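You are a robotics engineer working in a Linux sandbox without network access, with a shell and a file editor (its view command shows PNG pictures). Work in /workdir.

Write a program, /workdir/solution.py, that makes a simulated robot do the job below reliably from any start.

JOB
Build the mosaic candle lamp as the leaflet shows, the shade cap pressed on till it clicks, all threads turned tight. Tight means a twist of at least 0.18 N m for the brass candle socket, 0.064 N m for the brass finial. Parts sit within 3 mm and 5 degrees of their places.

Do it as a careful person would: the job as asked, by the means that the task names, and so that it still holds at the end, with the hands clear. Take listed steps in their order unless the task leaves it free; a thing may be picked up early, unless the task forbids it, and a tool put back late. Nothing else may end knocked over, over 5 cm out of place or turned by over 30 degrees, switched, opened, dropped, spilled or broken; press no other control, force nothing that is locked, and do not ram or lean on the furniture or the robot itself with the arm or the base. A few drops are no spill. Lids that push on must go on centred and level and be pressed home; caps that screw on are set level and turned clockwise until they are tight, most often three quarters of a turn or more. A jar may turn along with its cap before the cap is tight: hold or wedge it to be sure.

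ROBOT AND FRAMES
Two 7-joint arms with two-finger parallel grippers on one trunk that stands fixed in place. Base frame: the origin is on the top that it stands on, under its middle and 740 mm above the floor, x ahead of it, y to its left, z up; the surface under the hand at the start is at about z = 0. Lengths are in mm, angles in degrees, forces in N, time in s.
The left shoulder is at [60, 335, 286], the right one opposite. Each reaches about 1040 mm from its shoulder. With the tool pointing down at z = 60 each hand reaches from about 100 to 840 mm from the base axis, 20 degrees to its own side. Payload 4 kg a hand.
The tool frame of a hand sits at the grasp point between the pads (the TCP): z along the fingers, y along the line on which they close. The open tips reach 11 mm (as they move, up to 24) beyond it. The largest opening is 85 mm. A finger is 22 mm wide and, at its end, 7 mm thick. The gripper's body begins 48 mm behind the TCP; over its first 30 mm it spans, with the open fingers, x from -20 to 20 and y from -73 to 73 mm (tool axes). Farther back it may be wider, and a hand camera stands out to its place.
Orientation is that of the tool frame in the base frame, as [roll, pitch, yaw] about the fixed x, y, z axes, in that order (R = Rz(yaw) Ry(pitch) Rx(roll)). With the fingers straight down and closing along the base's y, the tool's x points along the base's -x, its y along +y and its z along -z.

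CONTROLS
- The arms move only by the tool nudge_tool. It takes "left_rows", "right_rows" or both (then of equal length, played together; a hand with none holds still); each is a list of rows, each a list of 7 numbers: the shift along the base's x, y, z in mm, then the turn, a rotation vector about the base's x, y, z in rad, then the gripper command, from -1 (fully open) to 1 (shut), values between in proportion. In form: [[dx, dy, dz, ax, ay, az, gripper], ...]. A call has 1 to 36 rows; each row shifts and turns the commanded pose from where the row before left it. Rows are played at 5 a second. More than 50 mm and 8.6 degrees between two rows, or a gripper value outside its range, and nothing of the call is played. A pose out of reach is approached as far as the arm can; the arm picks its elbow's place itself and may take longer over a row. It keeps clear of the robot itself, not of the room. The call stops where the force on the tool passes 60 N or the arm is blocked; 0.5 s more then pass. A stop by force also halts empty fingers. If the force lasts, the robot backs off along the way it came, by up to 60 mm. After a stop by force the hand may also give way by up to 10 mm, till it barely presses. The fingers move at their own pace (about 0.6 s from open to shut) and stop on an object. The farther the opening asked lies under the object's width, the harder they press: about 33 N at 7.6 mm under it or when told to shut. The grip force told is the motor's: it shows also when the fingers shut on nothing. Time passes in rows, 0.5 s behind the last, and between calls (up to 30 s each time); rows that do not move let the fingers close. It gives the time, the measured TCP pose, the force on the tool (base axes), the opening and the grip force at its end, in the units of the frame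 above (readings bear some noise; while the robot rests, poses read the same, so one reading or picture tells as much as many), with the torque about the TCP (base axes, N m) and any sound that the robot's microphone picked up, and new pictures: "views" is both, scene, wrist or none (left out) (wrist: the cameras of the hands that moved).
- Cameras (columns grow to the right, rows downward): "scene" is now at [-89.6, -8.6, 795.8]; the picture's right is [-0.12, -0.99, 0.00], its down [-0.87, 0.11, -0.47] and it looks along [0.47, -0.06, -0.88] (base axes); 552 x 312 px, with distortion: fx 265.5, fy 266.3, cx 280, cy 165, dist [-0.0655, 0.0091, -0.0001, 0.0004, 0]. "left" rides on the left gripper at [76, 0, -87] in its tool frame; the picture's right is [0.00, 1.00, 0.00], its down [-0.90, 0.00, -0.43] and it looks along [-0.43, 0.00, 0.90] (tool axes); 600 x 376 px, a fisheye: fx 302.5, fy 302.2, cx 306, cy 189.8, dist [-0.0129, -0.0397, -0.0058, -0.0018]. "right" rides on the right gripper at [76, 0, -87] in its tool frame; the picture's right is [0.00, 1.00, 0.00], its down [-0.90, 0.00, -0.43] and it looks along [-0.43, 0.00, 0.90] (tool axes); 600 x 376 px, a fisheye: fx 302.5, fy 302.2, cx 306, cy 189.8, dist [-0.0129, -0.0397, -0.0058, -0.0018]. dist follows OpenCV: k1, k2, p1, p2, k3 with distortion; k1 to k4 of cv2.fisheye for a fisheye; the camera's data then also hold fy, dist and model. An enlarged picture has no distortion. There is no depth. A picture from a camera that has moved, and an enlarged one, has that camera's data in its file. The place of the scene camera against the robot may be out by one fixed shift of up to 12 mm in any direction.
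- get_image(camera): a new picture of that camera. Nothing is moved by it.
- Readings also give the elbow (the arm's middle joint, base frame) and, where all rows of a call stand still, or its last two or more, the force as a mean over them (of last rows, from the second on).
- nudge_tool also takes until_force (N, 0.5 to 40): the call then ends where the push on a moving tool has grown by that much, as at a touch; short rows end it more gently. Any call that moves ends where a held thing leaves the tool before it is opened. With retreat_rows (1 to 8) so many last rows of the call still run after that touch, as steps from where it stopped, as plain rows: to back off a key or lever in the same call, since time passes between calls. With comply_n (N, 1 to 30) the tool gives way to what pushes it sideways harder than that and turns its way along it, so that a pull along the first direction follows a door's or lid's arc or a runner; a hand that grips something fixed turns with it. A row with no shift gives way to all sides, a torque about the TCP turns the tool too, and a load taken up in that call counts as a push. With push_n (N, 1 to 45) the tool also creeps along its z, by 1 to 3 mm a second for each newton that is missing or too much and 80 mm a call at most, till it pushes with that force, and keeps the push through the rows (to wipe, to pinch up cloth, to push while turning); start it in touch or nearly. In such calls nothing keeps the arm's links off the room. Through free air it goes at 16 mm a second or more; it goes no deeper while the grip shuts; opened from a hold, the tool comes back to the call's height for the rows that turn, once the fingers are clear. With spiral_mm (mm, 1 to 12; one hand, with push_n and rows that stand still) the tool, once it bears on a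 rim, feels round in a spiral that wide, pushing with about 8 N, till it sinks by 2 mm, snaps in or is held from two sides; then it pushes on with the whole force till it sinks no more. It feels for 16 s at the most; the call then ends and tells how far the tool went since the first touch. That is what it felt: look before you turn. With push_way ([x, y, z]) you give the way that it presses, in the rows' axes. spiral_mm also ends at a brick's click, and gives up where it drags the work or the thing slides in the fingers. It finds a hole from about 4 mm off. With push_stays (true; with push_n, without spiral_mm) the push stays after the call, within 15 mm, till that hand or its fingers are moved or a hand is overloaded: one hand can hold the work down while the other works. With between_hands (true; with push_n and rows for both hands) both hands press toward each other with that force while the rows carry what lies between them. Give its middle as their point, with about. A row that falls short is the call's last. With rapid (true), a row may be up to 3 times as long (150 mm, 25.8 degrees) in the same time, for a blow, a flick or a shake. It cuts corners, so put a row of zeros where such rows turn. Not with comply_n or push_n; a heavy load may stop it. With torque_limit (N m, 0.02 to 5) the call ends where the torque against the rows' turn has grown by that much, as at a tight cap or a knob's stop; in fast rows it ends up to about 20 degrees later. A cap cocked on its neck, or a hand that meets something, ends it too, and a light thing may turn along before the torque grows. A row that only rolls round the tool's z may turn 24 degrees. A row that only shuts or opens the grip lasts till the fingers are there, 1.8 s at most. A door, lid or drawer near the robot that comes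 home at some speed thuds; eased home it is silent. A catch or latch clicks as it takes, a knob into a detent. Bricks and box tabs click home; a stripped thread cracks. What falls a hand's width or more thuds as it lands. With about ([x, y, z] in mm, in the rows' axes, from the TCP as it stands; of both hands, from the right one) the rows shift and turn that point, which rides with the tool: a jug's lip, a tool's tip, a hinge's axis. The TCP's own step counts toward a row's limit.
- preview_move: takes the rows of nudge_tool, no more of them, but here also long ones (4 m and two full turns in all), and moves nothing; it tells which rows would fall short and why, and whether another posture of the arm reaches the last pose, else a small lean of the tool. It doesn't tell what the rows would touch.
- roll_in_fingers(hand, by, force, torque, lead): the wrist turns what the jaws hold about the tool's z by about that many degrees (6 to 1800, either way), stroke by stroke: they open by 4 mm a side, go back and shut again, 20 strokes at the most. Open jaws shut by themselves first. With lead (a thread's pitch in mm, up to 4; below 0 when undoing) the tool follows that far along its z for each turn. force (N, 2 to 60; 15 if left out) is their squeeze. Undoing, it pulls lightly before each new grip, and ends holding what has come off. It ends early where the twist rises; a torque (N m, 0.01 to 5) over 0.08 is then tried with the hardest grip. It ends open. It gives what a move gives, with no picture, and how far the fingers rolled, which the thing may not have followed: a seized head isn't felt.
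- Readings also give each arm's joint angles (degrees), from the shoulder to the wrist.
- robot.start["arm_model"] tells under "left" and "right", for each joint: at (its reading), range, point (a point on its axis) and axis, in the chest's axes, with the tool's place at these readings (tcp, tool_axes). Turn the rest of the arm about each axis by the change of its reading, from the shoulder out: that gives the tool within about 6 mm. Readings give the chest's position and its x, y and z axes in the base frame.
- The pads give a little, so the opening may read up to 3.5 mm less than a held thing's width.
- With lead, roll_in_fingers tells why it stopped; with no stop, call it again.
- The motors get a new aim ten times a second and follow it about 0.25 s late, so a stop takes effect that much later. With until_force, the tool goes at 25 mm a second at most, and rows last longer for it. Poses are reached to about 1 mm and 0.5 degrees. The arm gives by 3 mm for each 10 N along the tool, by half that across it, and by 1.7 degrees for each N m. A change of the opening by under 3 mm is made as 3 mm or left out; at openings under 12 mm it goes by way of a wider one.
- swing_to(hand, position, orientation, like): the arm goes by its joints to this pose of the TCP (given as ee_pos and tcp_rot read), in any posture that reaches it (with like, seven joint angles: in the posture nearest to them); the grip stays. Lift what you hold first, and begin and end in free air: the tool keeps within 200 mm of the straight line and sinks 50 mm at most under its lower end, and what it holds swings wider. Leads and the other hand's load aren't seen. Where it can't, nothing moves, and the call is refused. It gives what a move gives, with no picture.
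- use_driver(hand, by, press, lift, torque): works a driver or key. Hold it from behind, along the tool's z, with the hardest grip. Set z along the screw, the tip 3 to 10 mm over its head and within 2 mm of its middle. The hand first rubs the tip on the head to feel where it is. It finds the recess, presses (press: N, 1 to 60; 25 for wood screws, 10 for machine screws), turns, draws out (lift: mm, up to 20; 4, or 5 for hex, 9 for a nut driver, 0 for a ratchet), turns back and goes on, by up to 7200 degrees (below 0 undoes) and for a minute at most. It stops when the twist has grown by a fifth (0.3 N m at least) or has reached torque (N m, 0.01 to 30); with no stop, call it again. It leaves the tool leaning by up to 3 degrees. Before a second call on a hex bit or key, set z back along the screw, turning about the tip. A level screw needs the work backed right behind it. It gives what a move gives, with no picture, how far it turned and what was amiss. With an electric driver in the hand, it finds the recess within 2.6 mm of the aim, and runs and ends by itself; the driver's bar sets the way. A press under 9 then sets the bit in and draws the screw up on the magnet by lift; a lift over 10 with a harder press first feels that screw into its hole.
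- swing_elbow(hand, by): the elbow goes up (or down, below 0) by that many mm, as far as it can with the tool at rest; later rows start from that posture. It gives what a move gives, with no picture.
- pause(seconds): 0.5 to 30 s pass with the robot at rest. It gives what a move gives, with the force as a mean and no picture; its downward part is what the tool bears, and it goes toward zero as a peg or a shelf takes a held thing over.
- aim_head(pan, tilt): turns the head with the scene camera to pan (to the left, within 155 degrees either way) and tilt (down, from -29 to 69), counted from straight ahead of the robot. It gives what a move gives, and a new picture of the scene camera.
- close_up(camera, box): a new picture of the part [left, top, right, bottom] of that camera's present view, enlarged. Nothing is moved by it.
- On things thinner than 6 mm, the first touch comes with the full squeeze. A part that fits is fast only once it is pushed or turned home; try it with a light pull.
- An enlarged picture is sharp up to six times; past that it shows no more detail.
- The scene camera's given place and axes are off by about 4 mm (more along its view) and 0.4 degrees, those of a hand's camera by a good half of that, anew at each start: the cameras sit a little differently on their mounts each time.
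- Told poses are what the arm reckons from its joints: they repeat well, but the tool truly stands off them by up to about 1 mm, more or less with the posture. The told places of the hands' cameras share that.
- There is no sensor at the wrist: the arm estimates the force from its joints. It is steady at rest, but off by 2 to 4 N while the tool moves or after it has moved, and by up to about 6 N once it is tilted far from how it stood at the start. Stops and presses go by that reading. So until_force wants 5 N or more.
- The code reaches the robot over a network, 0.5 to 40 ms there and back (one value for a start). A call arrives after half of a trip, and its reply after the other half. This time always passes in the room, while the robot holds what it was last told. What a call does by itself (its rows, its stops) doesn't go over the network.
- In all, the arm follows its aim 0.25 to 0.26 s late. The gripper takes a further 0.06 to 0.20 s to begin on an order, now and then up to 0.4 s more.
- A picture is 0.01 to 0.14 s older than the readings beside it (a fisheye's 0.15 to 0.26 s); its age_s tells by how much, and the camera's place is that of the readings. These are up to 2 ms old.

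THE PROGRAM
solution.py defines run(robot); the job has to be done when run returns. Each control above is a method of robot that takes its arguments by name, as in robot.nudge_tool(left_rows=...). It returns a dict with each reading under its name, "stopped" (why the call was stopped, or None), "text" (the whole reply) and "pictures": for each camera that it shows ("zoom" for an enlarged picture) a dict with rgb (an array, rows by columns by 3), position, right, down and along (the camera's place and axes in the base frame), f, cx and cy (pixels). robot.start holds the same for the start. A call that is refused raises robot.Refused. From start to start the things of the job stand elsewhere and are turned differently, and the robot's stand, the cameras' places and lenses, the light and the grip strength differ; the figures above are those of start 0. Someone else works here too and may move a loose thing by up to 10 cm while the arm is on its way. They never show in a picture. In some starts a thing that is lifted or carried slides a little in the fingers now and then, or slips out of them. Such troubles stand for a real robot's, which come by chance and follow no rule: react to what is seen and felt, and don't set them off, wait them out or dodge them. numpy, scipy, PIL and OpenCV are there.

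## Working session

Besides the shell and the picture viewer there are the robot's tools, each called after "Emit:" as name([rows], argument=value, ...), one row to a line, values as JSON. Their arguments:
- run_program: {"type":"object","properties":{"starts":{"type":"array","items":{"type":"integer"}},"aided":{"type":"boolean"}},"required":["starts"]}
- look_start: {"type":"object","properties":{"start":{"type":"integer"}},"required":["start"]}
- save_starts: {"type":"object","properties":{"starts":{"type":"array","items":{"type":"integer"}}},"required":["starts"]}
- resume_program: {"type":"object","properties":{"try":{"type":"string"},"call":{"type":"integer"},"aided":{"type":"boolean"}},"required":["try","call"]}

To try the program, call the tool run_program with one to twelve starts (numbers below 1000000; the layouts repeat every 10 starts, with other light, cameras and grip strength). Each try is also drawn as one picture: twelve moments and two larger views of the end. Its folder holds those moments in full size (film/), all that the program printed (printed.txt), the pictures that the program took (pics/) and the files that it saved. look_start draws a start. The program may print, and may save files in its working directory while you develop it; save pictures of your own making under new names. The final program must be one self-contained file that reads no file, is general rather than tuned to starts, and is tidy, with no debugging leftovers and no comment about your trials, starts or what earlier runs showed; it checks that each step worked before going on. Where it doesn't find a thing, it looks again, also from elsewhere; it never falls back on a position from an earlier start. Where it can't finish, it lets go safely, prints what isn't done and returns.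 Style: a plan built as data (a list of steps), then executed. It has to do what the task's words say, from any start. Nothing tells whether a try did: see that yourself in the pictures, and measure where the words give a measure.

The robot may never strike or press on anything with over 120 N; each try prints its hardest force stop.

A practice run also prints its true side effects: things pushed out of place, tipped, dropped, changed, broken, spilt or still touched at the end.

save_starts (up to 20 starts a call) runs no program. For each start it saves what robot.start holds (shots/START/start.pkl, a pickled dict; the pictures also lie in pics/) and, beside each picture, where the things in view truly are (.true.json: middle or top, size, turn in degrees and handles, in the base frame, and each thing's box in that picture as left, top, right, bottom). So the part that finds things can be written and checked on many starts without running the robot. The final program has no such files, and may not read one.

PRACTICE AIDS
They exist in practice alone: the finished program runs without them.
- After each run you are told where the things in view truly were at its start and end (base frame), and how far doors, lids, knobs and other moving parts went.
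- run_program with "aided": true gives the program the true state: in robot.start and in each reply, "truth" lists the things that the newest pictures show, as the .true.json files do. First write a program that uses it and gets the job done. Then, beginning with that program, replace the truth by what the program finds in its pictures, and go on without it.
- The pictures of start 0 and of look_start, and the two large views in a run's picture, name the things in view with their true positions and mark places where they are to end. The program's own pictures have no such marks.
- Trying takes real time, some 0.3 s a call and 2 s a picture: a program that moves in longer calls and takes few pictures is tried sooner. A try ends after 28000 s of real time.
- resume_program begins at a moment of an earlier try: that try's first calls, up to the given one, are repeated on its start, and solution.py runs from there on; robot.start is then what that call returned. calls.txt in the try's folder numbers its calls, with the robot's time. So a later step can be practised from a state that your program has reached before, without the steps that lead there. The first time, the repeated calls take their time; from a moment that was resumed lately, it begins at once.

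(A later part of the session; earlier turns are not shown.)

```bash
cd /workdir && cat src/d_job.py
```

```text
# ------------------------------------------------------------------ looking

SURE, LIKELY = 0.7, 0.45      # likeness of a part on the table
SEEN = 0.45                   # share of a part's outline that has to lie on edges


class Eyes:
    """The camera of a hand. It keeps the world up to date."""

    def __init__(self, link, hand, world):
        self.link, self.hand, self.world = link, hand, world
        self.mount, self.table = np.eye(4), None
        self.lens, self.lens_tool = Picture(link.readings["pictures"][hand.side]), hand.pose
        self.bias = np.eye(4)      # what the fit gets wrong about the part in the fingers

    def wide(self):
        self.link.settle()
        reply = self.link.call("get_image", camera=self.hand.side)
        picture = Picture(reply["pictures"][self.hand.side], self.mount, self.table)
        self.table = picture.table
        return picture

    def zoom(self, point, radius):
        self.link.settle()
        point = place(self.lens_tool, local(self.hand.pose, point))
        half = np.clip(radius / self.lens.grain(point), 50, self.lens.size[1] / 2)
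        centre = np.clip(self.lens.project(point), half, self.lens.size - half)
        reply = self.link.call("close_up", camera=self.hand.side, box=[int(v) for v in (*centre - half, *centre + half)])
        return Picture(reply["pictures"]["zoom"], self.mount, self.table)

    def zoom_on(self, part, pose):
        return self.zoom(place(pose, UP * part.height / 2), np.hypot(part.radius, part.height / 2) + 16)

    def loose(self, colour):
        return [part for part in PARTS if part.colour == colour and part not in (*self.world.lamp, self.hand.load)]

    def identify(self, wanted, pictures, point, thorough):
        """Which part lies at a point: (likeness, part, pose). Only the wanted ones are tried as fallen."""
        found = recognise(self.loose(wanted[0].colour), pictures, point, fallen=False)
        if thorough or found[0] < SURE or found[1] not in wanted:
            found = max(found, recognise(wanted, pictures, point, fallen=True), key=lambda entry: entry[0])
        return found

    def look_over(self):
        """Forgets the parts that are gone from their places, and examines what else lies on the table."""
        picture, world = self.wide(), self.world
        world.note_table(picture)
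        for part, pose in list(world.poses.items()):
            inside = place(pose, (part.spheres[:, :3] + part.middle) / 2)
            if part not in world.lamp and picture.shows(inside).all():
                if picture.sample(picture.foreign, inside).mean() < 0.2:
                    world.forget(part)
        for point, radius, colour in picture.patches():
            wanted = [part for part in self.loose(colour) if world.marks.get(part, 0) < SURE
                      and 0.4 * part.radius < radius < part.radius + part.height / 3 + 8]
            if wanted and world.sight_gap(picture.eye, point) > 6:
                mark, part, pose = self.identify(wanted, [self.zoom(point, 1.4 * radius + 25)], point, thorough=False)
                if mark > world.marks.get(part, LIKELY):
                    world.note(part, pose, mark)
        return picture

    def examine(self, part, pictures):
        """Settles from close-ups what lies where the part is believed to be. Returns whether it is that part."""
        point = place(self.world.poses[part], part.middle)
        mark, seen, pose = self.identify([part], pictures, point, thorough=True)
        self.world.forget(part)
        if mark > LIKELY + 0.1:
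            self.world.note(seen, pose, mark)
        return part in self.world.poses

    def hiders(self, part):
        lamp = [(other, self.world.poses[other]) for other in self.world.lamp if other is not part]
        return lamp + [(self.hand.load, self.hand.load_pose)] * (self.hand.load is not None)

    def sight_lamp(self, part):
        """Measures the foot anew, and with it that part of the lamp. Returns the part's pose."""
        poses = self.world.poses
        guess, hiders = poses[FOOT], self.hiders(FOOT)
        mark, foot = fit_near(FOOT, guess, self.zoom(guess[:3, 3], 80), grid(9, 1), UPRIGHT, hiders)
        if mark < SEEN:
            guess = scan_table(FOOT, guess, self.wide(), 110, 3, hiders)[1]
            hiders = [(other, pose if other is self.hand.load else shifted(pose, (guess - poses[FOOT])[:3, 3]))
                      for other, pose in hiders]
            mark, foot = fit_near(FOOT, guess, self.zoom(guess[:3, 3], 80), grid(9, 1), UPRIGHT, hiders)
        if mark < SEEN:
            raise Trouble("the foot is not to be seen")
        shift = (foot - poses[FOOT])[:3, 3]
        poses.update({other: shifted(poses[other], shift) for other in self.world.lamp})
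        if part is not FOOT:
            guess = frame([*poses[part][:2, 3], part.seat])
            mark, pose = fit_near(part, guess, self.zoom_on(part, guess), grid(4, 0.8), UPRIGHT, self.hiders(part))
            poses[part] = pose if mark > SEEN else poses[part]
        return poses[part]

    def sight_fitted(self, part):
        """Seeks a part along the lamp's axis, from its seat upward. Returns its pose, or None."""
        axis = self.sight_lamp(part.onto)
        guess, way = frame([*axis[:2, 3], part.seat]), part.entry - part.seat
        picture = self.zoom(place(guess, UP * (part.height + way) / 2), (part.height + way) / 2 + part.radius)
        shifts = (UP * np.arange(-2, way + 2, 0.8)[:, None, None] + grid(part.play, 1)).reshape(-1, 3)
        slack = np.array([part.play, part.play, 5, 0.015, 0.015, 1e-6])
        mark, pose = fit_near(part, guess, picture, shifts, slack, self.hiders(part))
        return pose if mark > SEEN else None

    def fit_load(self, part, picture):
        across, closing, along = self.hand.pose[:3, :3].T
        slack = np.r_[2 * abs(across) + 2 * abs(along) + 0.7, 0.01 * abs(closing) + 0.002]
        return fit_near(part, self.hand.load_pose, picture, grid(9, 0.8, across, along), slack)

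    def sight_grip(self, part):
        """Measures how the fingers have taken a part that still stands."""
        guess = self.world.poses[part]
        picture = self.zoom_on(part, guess)
        mark, pose = fit_near(part, guess, picture, grid(6, 0.8), UPRIGHT)
        if mark < SEEN:
            raise Trouble(f"the {part.name} does not stand between the fingers")
        self.hand.hold = np.linalg.inv(self.hand.pose) @ pose
        self.bias = np.linalg.inv(self.fit_load(part, picture)[1]) @ pose

    def sight_load(self):
        """Measures the part in the fingers anew, for it may have slid. Returns its pose."""
        part = self.hand.load
        mark, pose = self.fit_load(part, self.zoom_on(part, self.hand.load_pose))
        if mark < SEEN:
            raise Trouble(f"the {part.name} has shifted too far in the fingers")
        self.hand.hold = np.linalg.inv(self.hand.pose) @ pose @ self.bias
        return self.hand.load_pose


# ------------------------------------------------------------------ building

LOOKOUTS = [(577, -212), (323, 43), (450, -90), (680, -380), (400, 200), (200, 120), (260, -130), (480, -480)]
LOOKOUT_HEIGHT, LOOKOUT_LEAN = 360, -20          # so leaned, the camera looks straight down
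LEFT_REST = ([400, 480, 400], 90, 0, [-20, 20, -20, 85, 10, 80, 70])
LEFT_LEVEL = ([450, 250, 340], -90, 90, [-29, 45, -6, 110, -66, 97, -24])
RIGHT_READY = ([*LOOKOUTS[0], LOOKOUT_HEIGHT], -152, LOOKOUT_LEAN, [0, 25, -25, 80, 12, 80, 10])
LOWEST_ON_ROD = FOOT.height - 42                 # any lower, and the rod would meet the gripper's body
WOBBLES = [(0, 0), (0, 0), (1.2, 0), (-1.2, 0), (0, 1.2), (0, -1.2)]
TRIES = 6


class Builder:
    """The steps of the job, and the skills that they are made of."""

    def __init__(self, robot):
        self.link, self.world = Link(robot), World()
        self.hand, self.helper = Hand(self.link, "right"), Hand(self.link, "left")
        self.planner, self.eyes = Planner(self.hand, self.world), Eyes(self.link, self.hand, self.world)

    # ---- getting about

    def travel(self, end, opening=None, land=True):
        """Goes up, across and down to a pose. The fingers change their opening once they are up."""
        hand = self.hand
        first, *stations = self.planner.route(hand.aim, end, max(hand.width, opening or 0))
        pace = 20 if hand.load else 40
        if opening is not None and abs(opening - hand.opening) > 1:
            if not hand.is_at(first, 3, 2):
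                hand.go(first, pace=pace)
            hand.opening = min(opening, FULL_OPENING)
        hand.go(first, *stations, *[end] * land, pace=pace)

    def carry_to_lamp(self):
        """Takes the load low over the table to beside the lamp, and there up and over it."""
        hand, axis = self.hand, self.world.poses[FOOT][:3, 3]
        hover = tool_pose(axis + UP * (hand.load.entry + 10 + hand.hold[2, 3]), hand.easy_heading(axis))
        back = unit((hand.aim - hover)[:3, 3] * [1, 1, 0])
        for gap in (110, 150, 190):
            beside = at_height(shifted(hover, gap * back), hand.aim[2, 3])
            column = [at_height(beside, z) for z in np.linspace(beside[2, 3] + 25, hover[2, 3] + 20, 12)]
            if apart(hand.aim, hover) > gap + 20 and self.planner.room(column, hand.width) > SPARE:
                self.travel(beside, land=False)
                break
        self.travel(hover)

    def look_out_from(self, spot):
        point = np.r_[spot, LOOKOUT_HEIGHT]
        self.travel(tool_pose(point, self.hand.easy_heading(point), LOOKOUT_LEAN), FULL_OPENING)
        return self.eyes.look_over()

    # ---- finding and taking parts

    def search(self, part):
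        """Looks for a part round the place where it was last, then from all the lookouts."""
        point = self.world.last_seen.get(part)
        heading = None
        for distance in () if point is None else (180, 300):
            self.travel(self.planner.viewpoint(part, point * [1, 1, 0], distance, heading), FULL_OPENING)
            self.eyes.look_over()
            heading = self.hand.heading(self.hand.aim)
            if part in self.world.poses:
                return
        for spot in LOOKOUTS:
            self.look_out_from(spot)
            if part in self.world.poses:
                return
        raise Trouble(f"the {part.name} is nowhere to be seen")

    def look_at(self, part, unlike=None):
        point = place(self.world.poses[part], part.middle)
        self.travel(self.planner.viewpoint(part, point, 100 + part.height / 2, unlike), FULL_OPENING)

    def locate(self, part):
        """Finds out from close by how a part lies now; a fallen one is seen from two sides."""
        poses, eyes = self.world.poses, self.eyes
        for _ in range(4):
            if part not in poses:
                self.search(part)
            believed = poses[part]
            self.look_at(part)
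            eyes.look_over()
            if part not in poses or apart(poses[part], believed) > 40:
                continue
            pictures = [eyes.zoom_on(part, poses[part])]
            if not eyes.examine(part, pictures):
                continue
            if tilt_of(poses[part]) < 6:
                return
            self.look_at(part, unlike=self.hand.heading(self.hand.aim))
            if eyes.examine(part, [eyes.zoom_on(part, poses[part]), *pictures]):
                return
        raise Trouble(f"the {part.name} could not be made out")

    def take(self, part, tool):
        """Comes down on a part and shuts the fingers on it."""
        self.travel(shifted(tool, UP * 40), part.width + SPARE)
        if not self.hand.approach(tool, pace=5):
            raise Trouble(f"the fingers met something on their way to the {part.name}")
        self.hand.close_on(part)
        self.hand.hold = np.linalg.inv(self.hand.pose) @ self.world.poses[part]

    def lift(self, part):
        self.hand.load = part
        self.world.forget(part)

    def let_go(self):
        part, self.hand.load = self.hand.load, None
        self.hand.grip(part.width + SPARE - 4)

    def set_down(self, landing):
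        part = self.hand.load
        self.travel(shifted(landing, UP * 30))
        self.hand.approach(landing, pace=3)
        pose = self.hand.load_pose
        self.let_go()
        rotation = np.eye(3) if tilt_of(pose) < part.footing else pose[:3, :3]
        self.world.note(part, part.on_table(rotation, place(pose, part.middle)), LIKELY)

    def rearrange(self, part):
        """Turns or moves a part that can't be taken upright as it lies."""
        hand, route = self.hand, self.planner.route
        for _, (tool, landing) in zip(range(30), self.planner.regrasps(part)):
            above, opening = shifted(tool, UP * 40), part.width + SPARE
            if hand.could_pass([*route(hand.aim, above, opening), tool, *route(above, landing, opening), landing]):
                self.take(part, tool)
                self.lift(part)
                return self.set_down(landing)
        raise Trouble(f"the hand can't get at the {part.name}")

    def fetch(self, part):
        """Takes a part upright: from the table, or from the lamp if it got stuck there."""
        for _ in range(7):
            pose = self.world.poses.get(part)
            if pose is None or apart(pose, self.world.poses[FOOT]) > 10:
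                self.locate(part)
            tool = self.planner.upright_grasp(part)
            if tool is not None:
                self.take(part, tool)
                self.eyes.sight_grip(part)
                return self.lift(part)
            self.rearrange(part)
        raise Trouble(f"the {part.name} would not stand up")

    # ---- working at the lamp

    def line_up(self, target):
        """Brings the middle of the load's base to a point."""
        hand = self.hand
        for _ in range(3):
            miss = target - hand.load_pose[:3, 3]
            if np.linalg.norm(miss * [1, 1, 0.3]) < 0.35:
                return
            hand.move(shifted(hand.aim, miss), pace=10)

    def sink(self, height, pace):
        """Feels the load's base down to a height. Returns whether the hand got as low as it may."""
        goal = shifted(self.hand.aim, UP * (height - self.hand.load_pose[2, 3]))
        return self.hand.approach(at_height(goal, max(goal[2, 3], LOWEST_ON_ROD)), pace)

    def lower_onto_lamp(self):
        """Lowers the load onto its place. Where it catches, it is lifted and aimed anew."""
        hand, part = self.hand, self.hand.load
        rest = part.seat + part.proud
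        for wobble in WOBBLES:
            self.carry_to_lamp()
            axis = self.eyes.sight_lamp(part.onto)
            self.eyes.sight_load()
            self.line_up(np.r_[axis[:2, 3] + wobble, part.entry + 5])
            self.sink(max(part.entry - 8, rest - 3), pace=2)
            height = self.eyes.sight_load()[2, 3]
            if height < rest + 1.5:
                return
            if height < part.entry - 5 and (self.sink(rest - 3, pace=4) or hand.load_pose[2, 3] < rest + 2.5):
                return
        raise Trouble(f"the {part.name} would not go on")

    def inspect(self, part):
        """Looks for a part on the lamp, if need be from three sides. Returns how far it sits above its seat."""
        for roll in (0, 80, -80):
            axis = self.world.poses[FOOT][:3, 3]
            view = tool_pose(axis + UP * (part.entry + part.height + 25), self.hand.easy_heading(axis) + roll)
            self.travel(shifted(view, 55 * view[:3, 0]), FULL_OPENING)
            pose = self.eyes.sight_fitted(part)
            if pose is not None:
                self.world.note(part, pose)
                return pose[2, 3] - part.seat
        self.world.forget(part)
        raise Trouble(f"the {part.name} is not on the lamp")

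    def stroke(self, part, height, torque):
        """Grips a threaded part and turns it as far as the wrist goes. Returns the angle, and whether it is tight."""
        hand = self.hand
        if hand.load is None:
            point = np.r_[self.world.poses[part][:2, 3], height + part.grasp]
            start = tool_pose(point, hand.easy_heading(point) + ROLL_RANGE)
            if apart(hand.aim, start) > 5:
                self.travel(shifted(start, UP * 45), part.width + 14)
            else:
                hand.roll(hand.roll_of(hand.aim) - ROLL_RANGE)
            if not hand.approach(start, pace=5):
                raise Trouble(f"the fingers met something on their way to the {part.name}")
            hand.close_on(part)
        hand.aim = shifted(hand.aim, -UP)
        first, tight = hand.roll_of(hand.pose), False
        for _ in range(4):
            if not hand.roll(hand.roll_of(hand.aim) + ROLL_RANGE, part.pitch, torque_limit=torque):
                break
            if hand.roll_of(hand.aim) + ROLL_RANGE < 20:
                break
            tight = bool(hand.roll(24, part.pitch, pace=2, torque_limit=torque))
            if tight:
                break
        angle, hand.load = first - hand.roll_of(hand.pose), None
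        hand.grip(part.width + 14)
        return angle, tight

    def steady(self, part):
        """The left hand comes in level and holds a part of the lamp."""
        helper, tool = self.helper, tool_pose(place(self.world.poses[part], UP * part.waist), *LEFT_LEVEL[1:3])
        helper.swing(*LEFT_LEVEL)
        helper.go(shifted(tool, -100 * tool[:3, 2]))
        if not helper.approach(tool, pace=5):
            raise Trouble(f"the left hand met something on its way to the {part.name}")
        helper.close_on(part)

    def withdraw_helper(self):
        helper = self.helper
        helper.aim = helper.pose
        if FOOT in self.world.poses and apart(helper.aim, self.world.poses[FOOT]) < 150:
            helper.grip(FULL_OPENING)
            helper.go(shifted(helper.aim, -100 * helper.aim[:3, 2]), tool_pose(*LEFT_LEVEL[:3]), pace=25)

    # ---- the steps

    def unfold(self):
        for hand in (self.helper, self.hand):
            hand.go(at_height(hand.aim, 380))
        self.helper.swing(*LEFT_REST)
        self.hand.swing(*RIGHT_READY)

    def survey(self):
        self.world.fit_leaflet([self.look_out_from(spot) for spot in LOOKOUTS[:2]])
        for part in PARTS:
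            if part not in self.world.poses:
                self.search(part)

    def measure_foot(self):
        """Pictures from all round the foot tell where it stands and how the camera sits on its mount."""
        if FOOT not in self.world.poses:
            self.search(FOOT)
        point, pictures = self.world.poses[FOOT][:3, 3], []
        for roll, height in ((100, 260), (0, 190), (-100, 260)):
            self.travel(tool_pose(point + UP * height, self.hand.easy_heading(point) + roll))
            pictures.append(self.eyes.zoom(point, 75))
        mount, foot = calibrate(pictures, frame(point))
        self.world.forget(FOOT)
        if min(agreement(FOOT, foot, picture)[0].mean() for picture in pictures) < SEEN:
            raise Trouble("the pictures of the foot do not agree")
        self.eyes.mount = mount
        self.world.note(FOOT, foot)
        self.world.lamp.append(FOOT)

    def put_on(self, part):
        """Sets a part on the lamp; a threaded one gets its first turn."""
        if part not in self.world.lamp:
            self.fetch(part)
            self.hand.heard = ""
            self.lower_onto_lamp()
            if part.pitch:
                self.stroke(part, None, torque=0.3)
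            else:
                self.let_go()
            self.world.add_to_lamp(part)
        height = self.inspect(part)
        if height > part.proud + 3:
            self.world.lamp.remove(part)
            raise Trouble(f"the {part.name} sits {height:.0f} mm above its seat")

    def tighten(self, part, torque, steadied=None):
        """Turns a part until it stops firmly, or slips in the fingers for over a turn on its seat."""
        if part not in self.world.lamp:
            self.put_on(part)
        if steadied:
            self.steady(steadied)
        height = self.inspect(part)
        for _ in range(3):
            seated, turns, tight = height < 1.5, height / part.pitch, False
            while turns > -1.5 and not tight:
                angle, tight = self.stroke(part, part.seat + max(turns, 0) * part.pitch, torque)
                turns -= max(angle, 90) / 360
            height = self.inspect(part)
            if height < 1.5 and (tight or seated):
                return self.withdraw_helper()
        raise Trouble(f"the {part.name} stays {height:.1f} mm above its seat")

    def press_home(self, part, force):
        """Presses a cap with both fingertips, either side of its stud, until it clicks."""
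        hand, opening = self.hand, 14
        if part not in self.world.lamp:
            self.put_on(part)
        if "snap" not in hand.heard:
            top = max(height for radius, height in part.section if radius > opening / 2)
            point = place(self.world.poses[part], UP * (top + finger_reach(opening)))
            tool = tool_pose(point, hand.easy_heading(point))
            self.travel(shifted(tool, UP * 20), opening)
            hand.go(shifted(tool, UP * 3))
            hand.move(shifted(tool, -UP * 14), pace=1, until_force=force)
            hand.go(shifted(tool, UP * 20))
        if self.inspect(part) > 2.5 or "snap" not in hand.heard:
            raise Trouble(f"the {part.name} did not click")

    def stand_clear(self):
        self.withdraw_helper()
        point = np.r_[LOOKOUTS[0], 420]
        self.travel(tool_pose(point, self.hand.easy_heading(point), LOOKOUT_LEAN), FULL_OPENING)

    def check_lamp(self):
        for part in (SHADE, CAP, FINIAL):
            if abs(self.inspect(part)) > 3 or apart(self.world.poses[part], self.world.poses[FOOT]) > 3.5:
                raise Trouble(f"the {part.name} is not in its place")

    # ---- trouble

    def empty_hands(self):
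        """After trouble: takes note of a lost part, sets a held one down, and opens the fingers."""
        hand, part, world = self.hand, self.hand.load, self.world
        hand.aim = hand.pose
        if part and hand.width < part.width - 8:
            hand.load, world.last_seen[part] = None, place(hand.load_pose, part.middle)
            if apart(hand.load_pose, world.poses[FOOT]) < 10:
                world.add_to_lamp(part)
        elif part:
            places = self.planner.places_for(part, hand.aim[:3, 3])
            landings = (self.planner.landing(part, hand.hold, lean, places) for lean in sorted(
                LEANS, key=lambda lean: tilt_of(tool_pose(CROSSROADS, 0, lean) @ hand.hold)))
            self.set_down(next(landing for landing in landings if landing is not None))
        hand.grip(max(hand.width + 14, hand.opening) if hand.opening == 0 else hand.opening)
        self.withdraw_helper()

    def carry_out(self, step):
        """Tries a step until it has worked. Returns whether it has."""
        for attempt in range(TRIES):
            try:
                if attempt:
                    self.empty_hands()
                step.action(self, **step.details)
                return True
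            except Trouble as trouble:
                print(f"While trying to {step.words}: {trouble}.")
        return False


@dataclass
class Step:
    words: str
    action: Callable
    details: dict


def step(words, action, **details):
    return Step(words, action, details)


PLAN = [
    step("unfold the arms", Builder.unfold),
    step("find the parts", Builder.survey),
    step("measure the foot", Builder.measure_foot),
    step("slide the dome onto the rod", Builder.put_on, part=DOME),
    step("slide the blue bead onto the rod", Builder.put_on, part=BLUE),
    step("slide the baluster onto the rod", Builder.put_on, part=BALUSTER),
    step("slide the red bead onto the rod", Builder.put_on, part=RED),
    step("slide the shade ring onto the rod", Builder.put_on, part=RING),
    step("start the candle socket on the rod", Builder.put_on, part=SOCKET),
    step("turn the candle socket tight", Builder.tighten, part=SOCKET, torque=0.28),
    step("stand the candle in its socket", Builder.put_on, part=CANDLE),
    step("set the shade in its ring", Builder.put_on, part=SHADE),
    step("set the cap on the shade", Builder.put_on, part=CAP),
    step("press the cap until it clicks", Builder.press_home, part=CAP, force=25),
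    step("start the finial on the cap", Builder.put_on, part=FINIAL),
    step("turn the finial tight", Builder.tighten, part=FINIAL, torque=0.2, steadied=CAP),
    step("check the lamp", Builder.check_lamp),
    step("take the hands clear", Builder.stand_clear),
]


def run(robot):
    builder = Builder(robot)
    for number, each in enumerate(PLAN):
        if not builder.carry_out(each):
            builder.carry_out(step("let go", Builder.empty_hands))
            builder.carry_out(PLAN[-1])
            print("Not done:", "; ".join(rest.words for rest in PLAN[number:]))
            return
    print("The lamp is built.")
```

```bash
cd /workdir && cat dev/spy.py && cat mk.sh && cat dev/lib.py dev/data.py && wc -l runs/022_start0/trace.txt && ls runs/022_start0 | head -30
```

```text
# ================= dev wrapper
import pickle,time,builtins,sys,traceback,os
LOGF=open('trace.txt','w')
def tr(*a): builtins.print(*a,file=LOGF,flush=True)
def print(*a): builtins.print(*a);tr('##',*a)
np.set_printoptions(suppress=True,precision=1,linewidth=200)
NAMES={'brass lamp foot':FOOT,'brass dome':DOME,'blue bead':BLUE,'brass baluster':BALUSTER,'red bead':RED,'brass shade ring':RING,'brass candle socket':SOCKET,'short lamp candle':CANDLE,'mosaic lamp shade':SHADE,'brass shade cap':CAP,'brass finial':FINIAL}
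BYN={p.name:p for p in PARTS}
TM={};T={};LOG=[];G={'n':0}
class Spy:
    def __init__(s,robot):
        s.robot=robot;s.start=dict(robot.start);s.Refused=robot.Refused;s.take(s.start)
    def take(s,r):
        for t in r.get('truth') or []:
            if 'tilt' not in t: continue
            old=T.get(t['name']);T[t['name']]=t
            if old and (np.abs(np.subtract(old['centre'],t['centre'])).max()>1.5 or abs(old['tilt']-t['tilt'])>2): tr('CHANGE',t['name'],old['centre'],'->',t['centre'],'tilt',t['tilt'])
    def __getattr__(s,n):
        f=getattr(s.robot,n)
        def g(**k):
            who='<'.join(fr.name for fr in traceback.extract_stack()[::-1][2:9] if fr.name not in('w','follow','move','go','carry_out','call','settle','zoom','zoom_on','run','<module>','<listcomp>','<genexpr>','_run_code'))[:60]
            G['n']+=1;t0=time.time()
            try: r=f(**k)
            except s.Refused as e: tr('REFUSED',n,e);raise
            e=TM.setdefault(n,[0,0]);e[0]+=1;e[1]=round(e[1]+time.time()-t0,1)
            if n in('get_image','close_up'):
                s.take(r);p=r['pictures']['zoom' if n=='close_up' else k['camera']];q=dict(p);q['rgb']=cv2.imencode('.png',p['rgb'])[1];b=G['b']
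                LOG.append(dict(tag=who,n=G['n'],pic=q,tool=b.hand.pose,width=b.hand.width,truth=dict(T),mount=b.eyes.mount,table=b.eyes.table,step=G.get('step'),hold=b.hand.hold,load=b.hand.load and b.hand.load.name,poses={p.name:v for p,v in b.world.poses.items()},lamp=[p.name for p in b.world.lamp]))
                tr('  #%d pic%d'%(G['n'],len(LOG)-1),n,who)
            elif n=='preview_move': tr('  #%d preview'%G['n'],r['text'][:200])
            elif n!='pause':
                h='left' if 'left_rows' in k or k.get('hand')=='left' else 'right'
                tr('  #%d'%G['n'],r['time_s'],h[0],len(k.get(h+'_rows',[])),r[h+'_ee_pos'],np.round(r[h+'_tcp_rot']).astype(int).tolist(),'F',r[h+'_force'],'Tz',r[h+'_ft_torque'][2],'w',r[h+'_gripper_width'],int(r[h+'_grip_force']),'q',np.round(r[h+'_joint angles']).astype(int).tolist(),who[:40],(r['stopped'] or '').replace('(%s hand)'%h,'').split(';')[0][11:70],r.get('heard') or '')
            return r
        return g
def err(part,pose):
    t=[T.get(n) for n,p in NAMES.items() if p is part][0]
    if t is None or pose is None: return ''
    return 'err %s tilt %.1f/%d'%(place(pose,UP*part.height/2)-np.r_[t['centre'][:2],np.mean(t['foot_top_z'])],tilt_of(pose),t['tilt'])
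def watch(name,show,owner=None):
    f=getattr(owner,name) if owner else globals()[name]
    def w(*a,**k):
        t0=time.process_time();r=f(*a,**k);e=TM.setdefault('cpu '+name,[0,0]);e[0]+=1;e[1]=round(e[1]+time.process_time()-t0,2)
        if show: tr('   >',name,show(r,*a,**k))
        return r
    setattr(owner,name,w) if owner else globals().__setitem__(name,w)
watch('fit_near',lambda r,part,*a,**k:'%s mark %.2f %s %s'%(part.name,r[0],r[1][:3,3],err(part,r[1])))
watch('recognise',lambda r,parts,pics,point,fallen:'%s of %d at %s: %s %.2f %s %s'%('fallen' if fallen else 'upright',len(parts),point[:2],r[1].name,r[0],r[2][:3,3],err(r[1],r[2])))
watch('calibrate',lambda r,*a:'%s %s %s'%(r[0][:3,3],np.degrees(rotvec(r[0][:3,:3]))*10,err(FOOT,r[1])))
watch('sight_load',lambda r,s:'%s hold %s %s'%(r[:3,3],s.hand.hold[:3,3],err(s.hand.load,r)),Eyes)
watch('stroke',lambda r,*a,**k:'%.0f %s'%r,Builder)
watch('inspect',lambda r,s,part:'%s %.1f'%(part.name,r),Builder)
watch('route',None,Planner);watch('viewpoint',None,Planner)
watch('fit_leaflet',lambda r,s,p:'%s %s'%(None if s.leaflet is None else place(s.leaflet,np.array([-96.5,0,0])),T.get('leaflet',{}).get('centre')),World)
def dump(b):
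    w=b.world;nm=lambda d:{p.name:v for p,v in d.items()}
    return dict(poses=nm(w.poses),marks=nm(w.marks),last=nm(w.last_seen),lamp=[p.name for p in w.lamp],leaflet=w.leaflet,bare=w.bare.copy(),mount=b.eyes.mount,table=b.eyes.table,heard=b.hand.heard,opening=b.hand.opening,lens=G['lens'],lens_tool=b.eyes.lens_tool,n=G['n'],T=dict(T))
def restore(b,d):
    w=b.world;nm=lambda d:{BYN[p]:v for p,v in d.items()}
    w.poses,w.marks,w.last_seen,w.lamp,w.leaflet,w.bare=nm(d['poses']),nm(d['marks']),nm(d['last']),[BYN[p] for p in d['lamp']],d['leaflet'],d['bare']
    b.eyes.mount,b.eyes.table,b.hand.heard,b.hand.opening,b.eyes.lens_tool=d['mount'],d['table'],d['heard'],d['opening'],d['lens_tool'];T.update(d['T'])
_init,_carry,_run=Builder.__init__,Builder.carry_out,run
STATES={}
def init(b,robot):
    d=None
    if RESUME:
        d=pickle.load(open('/workdir/runs/%s/states.pkl'%RESUME[0],'rb'))[RESUME[1]];robot.start['pictures']={'right':d['lens']};G['n']=d['n']
    G['lens']=robot.start['pictures']['right'];_init(b,robot);G['b']=b
    if d: restore(b,d)
def carry(b,step):
    G['step']=step.words;STATES[step.words]=dump(b);tr('=== STEP',step.words,'after call',G['n'])
    r=_carry(b,step);t=[T.get(n) for n,p in NAMES.items() if p is step.details.get('part')]
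    if t and t[0]: tr('=== TRUE',t[0]['name'],t[0]['centre'],t[0]['foot_top_z'],'tilt',t[0]['tilt'],'yaw',t[0]['yaw'],'foot',T['brass lamp foot']['centre'],T['brass lamp foot']['yaw'])
    return r
Builder.__init__,Builder.carry_out=init,carry
RESUME=None
def run(robot):
    if RESUME: del PLAN[:[s.words for s in PLAN].index(RESUME[1])]
    try: _run(Spy(robot))
    except Exception: tr(traceback.format_exc());builtins.print(traceback.format_exc()[-600:])
    finally: tr(TM,'cpu',time.process_time());pickle.dump(LOG,open('log.pkl','wb'));pickle.dump(STATES,open('states.pkl','wb'))
#!/bin/bash
# usage: mk.sh [final | extra dev files...]
cd /workdir
if [ "$1" = final ]; then cat src/?_*.py > solution.py; else cat src/?_*.py dev/spy.py "$@" > solution.py; fi
python -m py_compile solution.py && wc -l solution.py
import sys,types
def build(*files):
    m=types.ModuleType('sol');sys.modules['sol']=m
    exec(compile(''.join(open('/workdir/src/'+f).read() for f in files),'/workdir/dev/_cat.py','exec'),m.__dict__)
    open('/workdir/dev/_cat.py','w').write(''.join(open('/workdir/src/'+f).read() for f in files))
    return m
import glob,os
build(*sorted(os.path.basename(f) for f in glob.glob('/workdir/src/?_*.py')))
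from sol import *
from data import *
NAMES={'brass lamp foot':FOOT,'brass dome':DOME,'blue bead':BLUE,'brass baluster':BALUSTER,'red bead':RED,'brass shade ring':RING,'brass candle socket':SOCKET,'short lamp candle':CANDLE,'mosaic lamp shade':SHADE,'brass shade cap':CAP,'brass finial':FINIAL}
BY={p.name:p for p in PARTS};TN={p:n for n,p in NAMES.items()}
def tpose(e,p):
    t=e['truth'][TN[p]];return frame([*t['centre'][:2],t['foot_top_z'][0]])
def draw(P,part,pose,hiders=(),im=None,size=None):
    if im is None: im=np.clip(P.rgb*1.25,0,255).astype(np.uint8).copy()
    a,e=agreement(part,pose,P,hiders)
    for uv,q,o in zip(P.project(e.points),a,e.outer):
        cv2.circle(im,tuple(np.rint(uv*8).astype(int)),16 if o else 11,(0,255,0) if q>.5 else (255,0,255),-1,shift=3)
    return im
def table_of(L,cam='right'): return Picture(pic([e for e in L if e['tag']=='survey1'][0])).table
import pickle,glob,cv2,numpy as np,re
def load(run):
    L=pickle.load(open(glob.glob(f'/workdir/runs/{run}/log.pkl')[0],'rb'))
    return L
def pic(e):
    p=dict(e['pic']);p['rgb']=cv2.imdecode(p['rgb'],1);return p
def runs(*pats): return [d.split('/')[-1] for p in pats for d in sorted(glob.glob(f'/workdir/runs/{p}*')) if glob.glob(d+'/log.pkl')]
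def montage(ims,out,cols=4,sz=400,tags=None):
    R=[];h=max(int(i.shape[0]*sz/i.shape[1]) for i in ims);h=min(h,sz)
    for k,im in enumerate(ims):
        s=min(sz/im.shape[1],h/im.shape[0]); im=cv2.resize(im,None,fx=s,fy=s,interpolation=cv2.INTER_AREA if s<1 else cv2.INTER_CUBIC)
        if im.ndim==2: im=np.dstack([im]*3)
        c=np.zeros((h,sz,3),np.uint8); c[:im.shape[0],:im.shape[1]]=im[:h,:sz]
        if tags: cv2.putText(c,str(tags[k]),(3,14),0,.45,(255,255,0),1)
        R.append(c)
    while len(R)%cols: R.append(np.zeros_like(R[0]))
    cv2.imwrite('/workdir/pics/'+out,np.vstack([np.hstack(R[i:i+cols]) for i in range(0,len(R),cols)])[...,::-1])
660 runs/022_start0/trace.txt
calls.txt
film
film.png
log.pkl
pics
printed.txt
solution.py
states.pkl
trace.txt
```

```bash
cd /workdir && grep -n "STEP\|While\|TROUBLE" runs/022_start0/trace.txt | cut -c1-200; cat runs/022_start0/printed.txt | tail -20 | cut -c1-250
```

```text
1:=== STEP unfold the arms after call 0
6:=== STEP find the parts after call 4
42:=== STEP measure the foot after call 23
50:=== STEP slide the dome onto the rod after call 32
87:=== STEP slide the blue bead onto the rod after call 57
130:=== STEP slide the baluster onto the rod after call 86
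168:=== STEP slide the red bead onto the rod after call 112
214:=== STEP slide the shade ring onto the rod after call 142
257:=== STEP start the candle socket on the rod after call 171
297:=== STEP turn the candle socket tight after call 197
362:=== STEP stand the candle in its socket after call 242
400:=== STEP set the shade in its ring after call 268
439:=== STEP set the cap on the shade after call 295
453:## While trying to set the cap on the shade: the shade cap slipped out of the fingers.
501:=== STEP press the cap until it clicks after call 339
516:=== STEP start the finial on the cap after call 349
561:=== STEP turn the finial tight after call 380
633:=== STEP check the lamp after call 435
657:=== STEP take the hands clear after call 449
While trying to set the cap on the shade: the shade cap slipped out of the fingers.
The lamp is built.
```

```bash
cd /workdir && grep "TRUE" runs/022_start0/trace.txt | cut -c1-200; sed -n 270,361p runs/022_start0/trace.txt | grep -v " pic" | sed 's/ q \[[^]]*\]//' | cut -c1-210
```

```text
=== TRUE brass dome [443.0, -140.0, 30.0] [18.0, 42.0] tilt 0 yaw 123.0 foot [443.0, -140.0, 68.0] 146.0
=== TRUE blue bead [443.0, -141.0, 51.0] [42.0, 60.0] tilt 0 yaw 78.0 foot [443.0, -140.0, 68.0] 146.0
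=== TRUE brass baluster [443.0, -140.0, 82.0] [60.0, 104.0] tilt 0 yaw 150.0 foot [443.0, -140.0, 68.0] 146.0
=== TRUE red bead [443.0, -141.0, 113.0] [104.0, 122.0] tilt 0 yaw 108.0 foot [443.0, -140.0, 68.0] 146.0
=== TRUE brass shade ring [443.0, -140.0, 130.0] [122.0, 137.0] tilt 0 yaw 107.0 foot [443.0, -140.0, 68.0] 146.0
=== TRUE brass candle socket [443.0, -140.0, 147.0] [133.0, 162.0] tilt 0 yaw 112.0 foot [443.0, -140.0, 68.0] 146.0
=== TRUE brass candle socket [435.0, -141.0, 140.0] [126.0, 155.0] tilt 0 yaw -148.0 foot [435.0, -141.0, 68.0] 101.0
=== TRUE short lamp candle [435.0, -140.0, 160.0] [141.0, 179.0] tilt 0 yaw -170.0 foot [435.0, -141.0, 68.0] 101.0
=== TRUE mosaic lamp shade [436.0, -140.0, 185.0] [126.0, 244.0] tilt 0 yaw 94.0 foot [435.0, -141.0, 68.0] 101.0
=== TRUE brass shade cap [436.0, -140.0, 252.0] [234.0, 270.0] tilt 0 yaw -46.0 foot [435.0, -141.0, 68.0] 101.0
=== TRUE brass shade cap [436.0, -140.0, 251.0] [233.0, 269.0] tilt 0 yaw -46.0 foot [435.0, -141.0, 68.0] 101.0
=== TRUE brass finial [436.0, -139.0, 285.0] [266.0, 305.0] tilt 0 yaw 116.0 foot [435.0, -141.0, 68.0] 101.0
=== TRUE brass finial [433.0, -140.0, 280.0] [260.0, 299.0] tilt 0 yaw -82.0 foot [435.0, -141.0, 68.0] 101.0
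   > fit_near candle socket mark 0.73 [232.8 103.2   0. ] err [-1.2 -0.8  0. ] tilt 0.0/0
   > fit_near candle socket mark 0.74 [232.9 103.5   0.6] err [-1.  -0.4  0.6] tilt 0.4/0
  #182 251.3 r 12 [344.0, -26.8, 63.5] [180, 0, 42] F [-1.6, 1.2, 0.3] Tz 0.13 w 31.9 32 travel<carry_to_lamp<lower_onto_lamp<put  
  #183 255.7 r 19 [440.7, -140.9, 184.2] [180, 0, 42] F [-1.7, 0.3, 0.1] Tz 0.15 w 31.6 32 travel<carry_to_lamp<lower_onto_lamp<put  
CHANGE brass candle socket [234.0, 104.0, 15.0] -> [442.0, -140.0, 161.0] tilt 0
   > fit_near foot mark 0.95 [ 441.1 -140.2    0. ] err [-1.9 -0.2  0. ] tilt 0.0/0
   > fit_near candle socket mark 0.71 [ 439.8 -139.9  147.1] err [-2.1  0.1  1.1] tilt 0.3/0
   > sight_load [ 439.6 -140.   146.5] hold [-0.3 -1.5 37.9] err [-2.4 -0.1  0.5] tilt 0.1/0
  #187 258.2 r 2 [442.0, -141.0, 178.7] [180, 0, 42] F [-1.1, -0.2, 0.7] Tz 0.12 w 31.6 32 line_up<lower_onto_lamp<put_on<carry  
  #188 260.2 r 7 [441.7, -141.2, 171.5] [180, 0, 42] F [-2.6, -1.1, 5.1] Tz -0.02 w 31.6 33 approach<sink<lower_onto_lamp<put_on  
CHANGE brass candle socket [442.0, -140.0, 161.0] -> [443.0, -140.0, 148.0] tilt 0
   > fit_near candle socket mark 0.74 [ 441.  -140.4  134.2] err [-1.9 -0.3  1.2] tilt 0.4/0
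   > sight_load [ 440.8 -140.5  133.6] hold [-0.2 -1.3 37.9] err [-2.2 -0.5  0.6] tilt 0.0/0
  #191 266.4 r 13 [443.1, -139.4, 170.8] [180, 0, -112] F [-2.4, 0.5, 1.8] Tz 0.22 w 31.6 32 roll<stroke<put_on<carry row 13 : the torque grew by the amount asked 
  #192 267.3 r 1 [443.1, -139.4, 170.7] [180, 0, -112] F [-2.3, 0.0, 1.7] Tz 0.22 w 45.6 0 grip<stroke<put_on<carry  
   > stroke 154 False
  #193 268.3 r 2 [442.9, -139.6, 196.1] [180, 0, -112] F [-2.1, 0.6, 0.5] Tz 0.09 w 45.6 0 travel<inspect<put_on  
  #194 273.2 r 22 [481.0, -103.0, 189.5] [180, 0, 42] F [-1.2, 1.3, 0.7] Tz 0.11 w 85.2 0 travel<inspect<put_on  
   > fit_near foot mark 0.89 [ 440.9 -140.6    0. ] err [-2.1 -0.6  0. ] tilt 0.0/0
   > fit_near candle socket mark 0.78 [ 440.8 -140.7  133.5] err [-2.1 -0.6  0.5] tilt 0.5/0
   > inspect candle socket 7.5
=== TRUE brass candle socket [443.0, -140.0, 147.0] [133.0, 162.0] tilt 0 yaw 112.0 foot [443.0, -140.0, 68.0] 146.0
=== STEP turn the candle socket tight after call 197
  #198 275.9 r 2 [480.8, -104.4, 189.7] [180, 0, 42] F [-1.1, 0.9, 0.6] Tz 0.13 w 85.2 0 travel<inspect<tighten  
   > fit_near foot mark 0.89 [ 440.9 -140.9    0. ] err [-2.1 -0.9  0. ] tilt 0.0/0
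   > fit_near candle socket mark 0.79 [ 440.9 -141.   133.7] err [-2.  -0.9  0.7] tilt 0.5/0
   > inspect candle socket 7.7
  #202 282.5 r 21 [440.7, -141.6, 215.9] [180, 0, -163] F [-0.6, 0.8, -0.6] Tz 0.12 w 46.4 0 travel<stroke<tighten  
  #203 285.1 r 10 [440.6, -142.0, 170.5] [180, 0, -163] F [-1.7, -0.2, 1.8] Tz 0.27 w 46.4 0 approach<stroke<tighten  
  #204 286.0 r 1 [440.5, -141.2, 171.5] [180, 0, -163] F [-1.6, 1.9, 1.5] Tz 0.11 w 32.4 32 grip<close_on<stroke<tighten  
  #205 292.2 r 26 [441.0, -144.9, 170.2] [-180, 0, -113] F [-0.5, -5.5, 0.8] Tz 0.12 w 32.4 33 roll<stroke<tighten<carry  
  #206 293.6 r 1 [440.8, -145.2, 170.0] [-180, 0, -113] F [-1.3, -0.7, 0.0] Tz 0.14 w 46.4 0 grip<stroke<tighten<carry  
   > stroke 310 False
  #207 299.3 r 26 [440.4, -141.7, 170.5] [180, 0, -163] F [-1.7, -0.1, 0.3] Tz 0.14 w 46.4 0 roll<stroke<tighten<carry  
  #208 300.2 r 2 [440.5, -141.7, 171.5] [180, 0, -163] F [-2.1, -0.1, 0.1] Tz 0.09 w 46.4 0 approach<stroke<tighten  
  #209 301.4 r 1 [441.1, -144.2, 172.4] [180, 0, -163] F [-2.2, -3.9, 1.6] Tz 0.04 w 32.4 32 grip<close_on<stroke<tighten  
  #210 309.1 r 26 [440.7, -143.5, 171.4] [-180, 0, -113] F [-0.4, -5.3, 1.5] Tz 0.23 w 32.4 33 roll<stroke<tighten<carry  
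  #211 310.1 r 1 [440.7, -141.4, 172.3] [-180, 0, -113] F [-1.2, -2.0, 1.3] Tz 0.12 w 46.4 0 grip<stroke<tighten<carry  
   > stroke 310 False
  #212 315.8 r 26 [441.3, -142.2, 172.5] [180, 0, -163] F [-0.7, 0.4, -0.4] Tz 0.01 w 46.4 0 roll<stroke<tighten<carry  
  #213 316.7 r 2 [441.3, -142.1, 173.2] [180, 0, -163] F [-1.0, 0.2, -0.1] Tz 0.02 w 46.4 0 approach<stroke<tighten  
  #214 318.3 r 1 [441.6, -143.7, 173.4] [-180, 0, -163] F [-0.4, -2.9, -0.3] Tz 0.01 w 31.6 32 grip<close_on<stroke<tighten  
  #215 327.3 r 26 [441.2, -143.3, 172.4] [180, 0, -113] F [-1.8, -2.3, 1.6] Tz 0.1 w 31.6 32 roll<stroke<tighten<carry  
  #216 328.2 r 1 [441.4, -142.0, 173.5] [180, 0, -113] F [-1.7, -0.2, 1.1] Tz -0.04 w 45.6 0 grip<stroke<tighten<carry  
   > stroke 310 False
  #217 333.9 r 26 [441.2, -142.3, 173.1] [180, 0, -163] F [-1.9, 0.3, 1.9] Tz 0.18 w 45.6 0 roll<stroke<tighten<carry  
  #218 334.9 r 2 [441.2, -142.2, 174.0] [180, 0, -163] F [-1.9, 0.3, 1.7] Tz 0.19 w 45.6 0 approach<stroke<tighten  
  #219 336.3 r 1 [441.6, -143.7, 174.1] [180, 0, -163] F [-1.0, -1.8, 2.2] Tz 0.19 w 32.4 32 grip<close_on<stroke<tighten  
  #220 342.0 r 26 [440.8, -142.7, 172.9] [-180, 0, -113] F [-0.8, -4.5, 0.9] Tz 0.29 w 32.4 32 roll<stroke<tighten<carry  
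  #221 343.0 r 1 [441.3, -141.4, 174.5] [-180, 0, -113] F [-0.8, -1.2, 0.3] Tz 0.07 w 46.4 0 grip<stroke<tighten<carry  
   > stroke 310 False
  #222 348.7 r 26 [441.0, -141.9, 173.6] [180, 0, -163] F [-1.3, -0.1, 1.8] Tz -0.03 w 46.4 0 roll<stroke<tighten<carry  
  #223 349.8 r 3 [440.4, -142.0, 166.5] [-180, 0, -163] F [-1.2, -0.1, 1.5] Tz 0.14 w 46.4 0 approach<stroke<tighten  
  #224 350.8 r 1 [441.1, -143.0, 166.4] [-180, 0, -163] F [0.6, -2.2, 0.3] Tz 0.06 w 32.4 33 grip<close_on<stroke<tighten  
  #225 356.5 r 26 [438.9, -141.2, 165.1] [180, 0, -113] F [-3.4, 0.7, 0.9] Tz 0.1 w 32.4 32 roll<stroke<tighten<carry  
  #226 357.6 r 1 [440.5, -141.5, 166.5] [180, 0, -113] F [-0.7, 1.2, 0.9] Tz 0.04 w 46.4 0 grip<stroke<tighten<carry  
   > stroke 310 False
  #227 363.4 r 26 [440.3, -141.4, 166.5] [180, 0, -163] F [-0.3, 0.9, 0.5] Tz 0.2 w 46.4 0 roll<stroke<tighten<carry  
  #228 364.3 r 2 [440.2, -141.2, 168.0] [180, 0, -163] F [-1.0, 1.8, 0.4] Tz 0.19 w 46.4 0 approach<stroke<tighten  
  #229 365.4 r 1 [440.2, -141.1, 168.1] [180, 0, -163] F [-0.7, 2.2, 0.4] Tz 0.2 w 31.6 33 grip<close_on<stroke<tighten  
  #230 371.1 r 26 [442.1, -140.3, 168.1] [-180, 0, -113] F [3.2, 2.6, -0.1] Tz 0.1 w 31.6 33 roll<stroke<tighten<carry  
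  #231 372.5 r 1 [442.1, -140.0, 167.7] [-180, 1, -113] F [-0.4, 0.5, 0.4] Tz 0.04 w 45.6 0 grip<stroke<tighten<carry  
   > stroke 310 False
  #232 378.2 r 26 [440.3, -141.7, 167.8] [180, 0, -163] F [-0.7, 0.4, 0.3] Tz 0.07 w 45.6 0 roll<stroke<tighten<carry  
  #233 379.2 r 2 [440.6, -141.5, 168.9] [180, 0, -163] F [-0.9, 0.4, -0.3] Tz 0.05 w 45.6 0 approach<stroke<tighten  
  #234 380.8 r 1 [440.6, -141.5, 168.9] [180, 0, -163] F [-0.9, 0.4, -0.2] Tz -0.01 w 32.4 33 grip<close_on<stroke<tighten  
  #235 386.0 r 26 [439.5, -141.9, 168.0] [180, 0, -10] F [-1.1, 1.0, 0.6] Tz -0.1 w 31.6 30 roll<stroke<tighten<carry row 18 : the torque grew by the amount asked 
  #236 387.3 r 13 [439.5, -142.2, 168.0] [180, 0, -13] F [-0.4, 0.7, 0.3] Tz -0.03 w 31.6 30 roll<stroke<tighten<carry row 3 : the torque grew by the amount asked 
  #237 388.4 r 1 [439.5, -142.2, 168.0] [-180, 0, -13] F [-0.3, -0.1, 0.3] Tz 0.08 w 45.6 0 grip<stroke<tighten<carry  
   > stroke 210 True
  #238 389.4 r 2 [439.4, -141.9, 193.1] [-180, 0, -13] F [-0.7, -0.1, 0.9] Tz 0.08 w 45.6 0 travel<inspect<tighten  
  #239 391.7 r 9 [481.2, -104.2, 189.7] [-180, 0, 42] F [-1.0, 0.4, 0.4] Tz 0.15 w 85.2 0 travel<inspect<tighten  
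CHANGE brass lamp foot [443.0, -140.0, 68.0] -> [435.0, -141.0, 68.0] tilt 0
CHANGE brass dome [443.0, -140.0, 30.0] -> [435.0, -141.0, 30.0] tilt 0
CHANGE blue bead [443.0, -141.0, 51.0] -> [435.0, -141.0, 51.0] tilt 0
CHANGE brass baluster [443.0, -140.0, 82.0] -> [435.0, -141.0, 82.0] tilt 0
CHANGE red bead [443.0, -141.0, 113.0] -> [435.0, -140.0, 113.0] tilt 0
CHANGE brass shade ring [443.0, -140.0, 130.0] -> [435.0, -140.0, 129.0] tilt 0
CHANGE brass candle socket [443.0, -140.0, 147.0] -> [435.0, -141.0, 140.0] tilt 0
   > fit_near foot mark 0.87 [ 433.1 -141.     0. ] err [-1.9 -0.   0. ] tilt 0.0/0
   > fit_near candle socket mark 0.80 [ 433.  -141.1  126.5] err [-1.9 -0.1  0.5] tilt 0.6/0
   > inspect candle socket 0.5
=== TRUE brass candle socket [435.0, -141.0, 140.0] [126.0, 155.0] tilt 0 yaw -148.0 foot [435.0, -141.0, 68.0] 101.0
```

```bash
cd /workdir && sed -n 297,361p runs/022_start0/trace.txt | grep "#2[012][0-9] " | grep -v pic | sed -E 's/ F \[.*q / q /' | cut -c1-130 | head -20; sed -n 203,212p runs/022_start0/calls.txt | cut -c1-260; grep -n "roll_in\|def screw\|def tighten" dev/*.py | grep -v _cat | cut -c1-220
```

```text
  #202 282.5 r 21 [440.7, -141.6, 215.9] [180, 0, -163] q [-4, 28, -45, 97, 21, 64, 151] travel<stroke<tighten  
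  #203 285.1 r 10 [440.6, -142.0, 170.5] [180, 0, -163] q [-3, 31, -42, 102, 24, 57, 148] approach<stroke<tighten  
  #204 286.0 r 1 [440.5, -141.2, 171.5] [180, 0, -163] q [-3, 31, -43, 102, 24, 57, 148] grip<close_on<stroke<tighten  
  #205 292.2 r 26 [441.0, -144.9, 170.2] [-180, 0, -113] q [51, 27, 35, 104, -18, 55, -121] roll<stroke<tighten<carry  
  #206 293.6 r 1 [440.8, -145.2, 170.0] [-180, 0, -113] q [51, 27, 35, 104, -18, 55, -121] grip<stroke<tighten<carry  
  #207 299.3 r 26 [440.4, -141.7, 170.5] [180, 0, -163] q [-4, 31, -44, 102, 25, 57, 147] roll<stroke<tighten<carry  
  #208 300.2 r 2 [440.5, -141.7, 171.5] [180, 0, -163] q [-4, 31, -44, 102, 25, 57, 147] approach<stroke<tighten  
  #209 301.4 r 1 [441.1, -144.2, 172.4] [180, 0, -163] q [-4, 31, -44, 102, 25, 57, 147] grip<close_on<stroke<tighten  
  #210 309.1 r 26 [440.7, -143.5, 171.4] [-180, 0, -113] q [51, 26, 35, 104, -18, 55, -122] roll<stroke<tighten<carry  
  #211 310.1 r 1 [440.7, -141.4, 172.3] [-180, 0, -113] q [51, 26, 34, 103, -18, 56, -122] grip<stroke<tighten<carry  
  #212 315.8 r 26 [441.3, -142.2, 172.5] [180, 0, -163] q [-4, 31, -44, 102, 25, 57, 147] roll<stroke<tighten<carry  
  #213 316.7 r 2 [441.3, -142.1, 173.2] [180, 0, -163] q [-4, 31, -44, 101, 25, 58, 147] approach<stroke<tighten  
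  #214 318.3 r 1 [441.6, -143.7, 173.4] [-180, 0, -163] q [-4, 31, -44, 101, 25, 58, 147] grip<close_on<stroke<tighten  
  #215 327.3 r 26 [441.2, -143.3, 172.4] [180, 0, -113] q [50, 26, 33, 104, -17, 55, -122] roll<stroke<tighten<carry  
  #216 328.2 r 1 [441.4, -142.0, 173.5] [180, 0, -113] q [50, 26, 33, 103, -17, 56, -122] grip<stroke<tighten<carry  
  #217 333.9 r 26 [441.2, -142.3, 173.1] [180, 0, -163] q [-3, 31, -43, 101, 24, 58, 148] roll<stroke<tighten<carry  
  #218 334.9 r 2 [441.2, -142.2, 174.0] [180, 0, -163] q [-3, 31, -43, 101, 24, 58, 148] approach<stroke<tighten  
  #219 336.3 r 1 [441.6, -143.7, 174.1] [180, 0, -163] q [-4, 31, -43, 101, 24, 58, 148] grip<close_on<stroke<tighten  
  #220 342.0 r 26 [440.8, -142.7, 172.9] [-180, 0, -113] q [50, 26, 34, 103, -18, 56, -122] roll<stroke<tighten<carry  
  #221 343.0 r 1 [441.3, -141.4, 174.5] [-180, 0, -113] q [50, 26, 34, 103, -18, 56, -122] grip<stroke<tighten<carry  
203 285.1 s nudge_tool
204 286.0 s nudge_tool
205 292.2 s nudge_tool
206 293.6 s nudge_tool
207 299.3 s nudge_tool
208 300.2 s nudge_tool
209 301.4 s nudge_tool
210 309.1 s nudge_tool
211 310.1 s nudge_tool
212 315.8 s nudge_tool
dev/e10.py:10:        b.r=robot.roll_in_fingers(hand='right',by=150,force=f,torque=tq,lead=1.0)
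dev/e11.py:11:        b.r=robot.roll_in_fingers(hand='right',by=40,force=f,torque=tq)
dev/e11.py:26:        b.r=robot.roll_in_fingers(hand='right',by=40,force=f,torque=tq)
dev/e4.py:10:        b.r=robot.roll_in_fingers(hand='right',by=720,force=15,torque=0.25,lead=1.25)
dev/e7.py:10:        b.r=robot.roll_in_fingers(hand='right',by=360,force=15,torque=0.1,lead=0.8)
dev/truth_job.py:139:    def screw(s,part,pitch):
```

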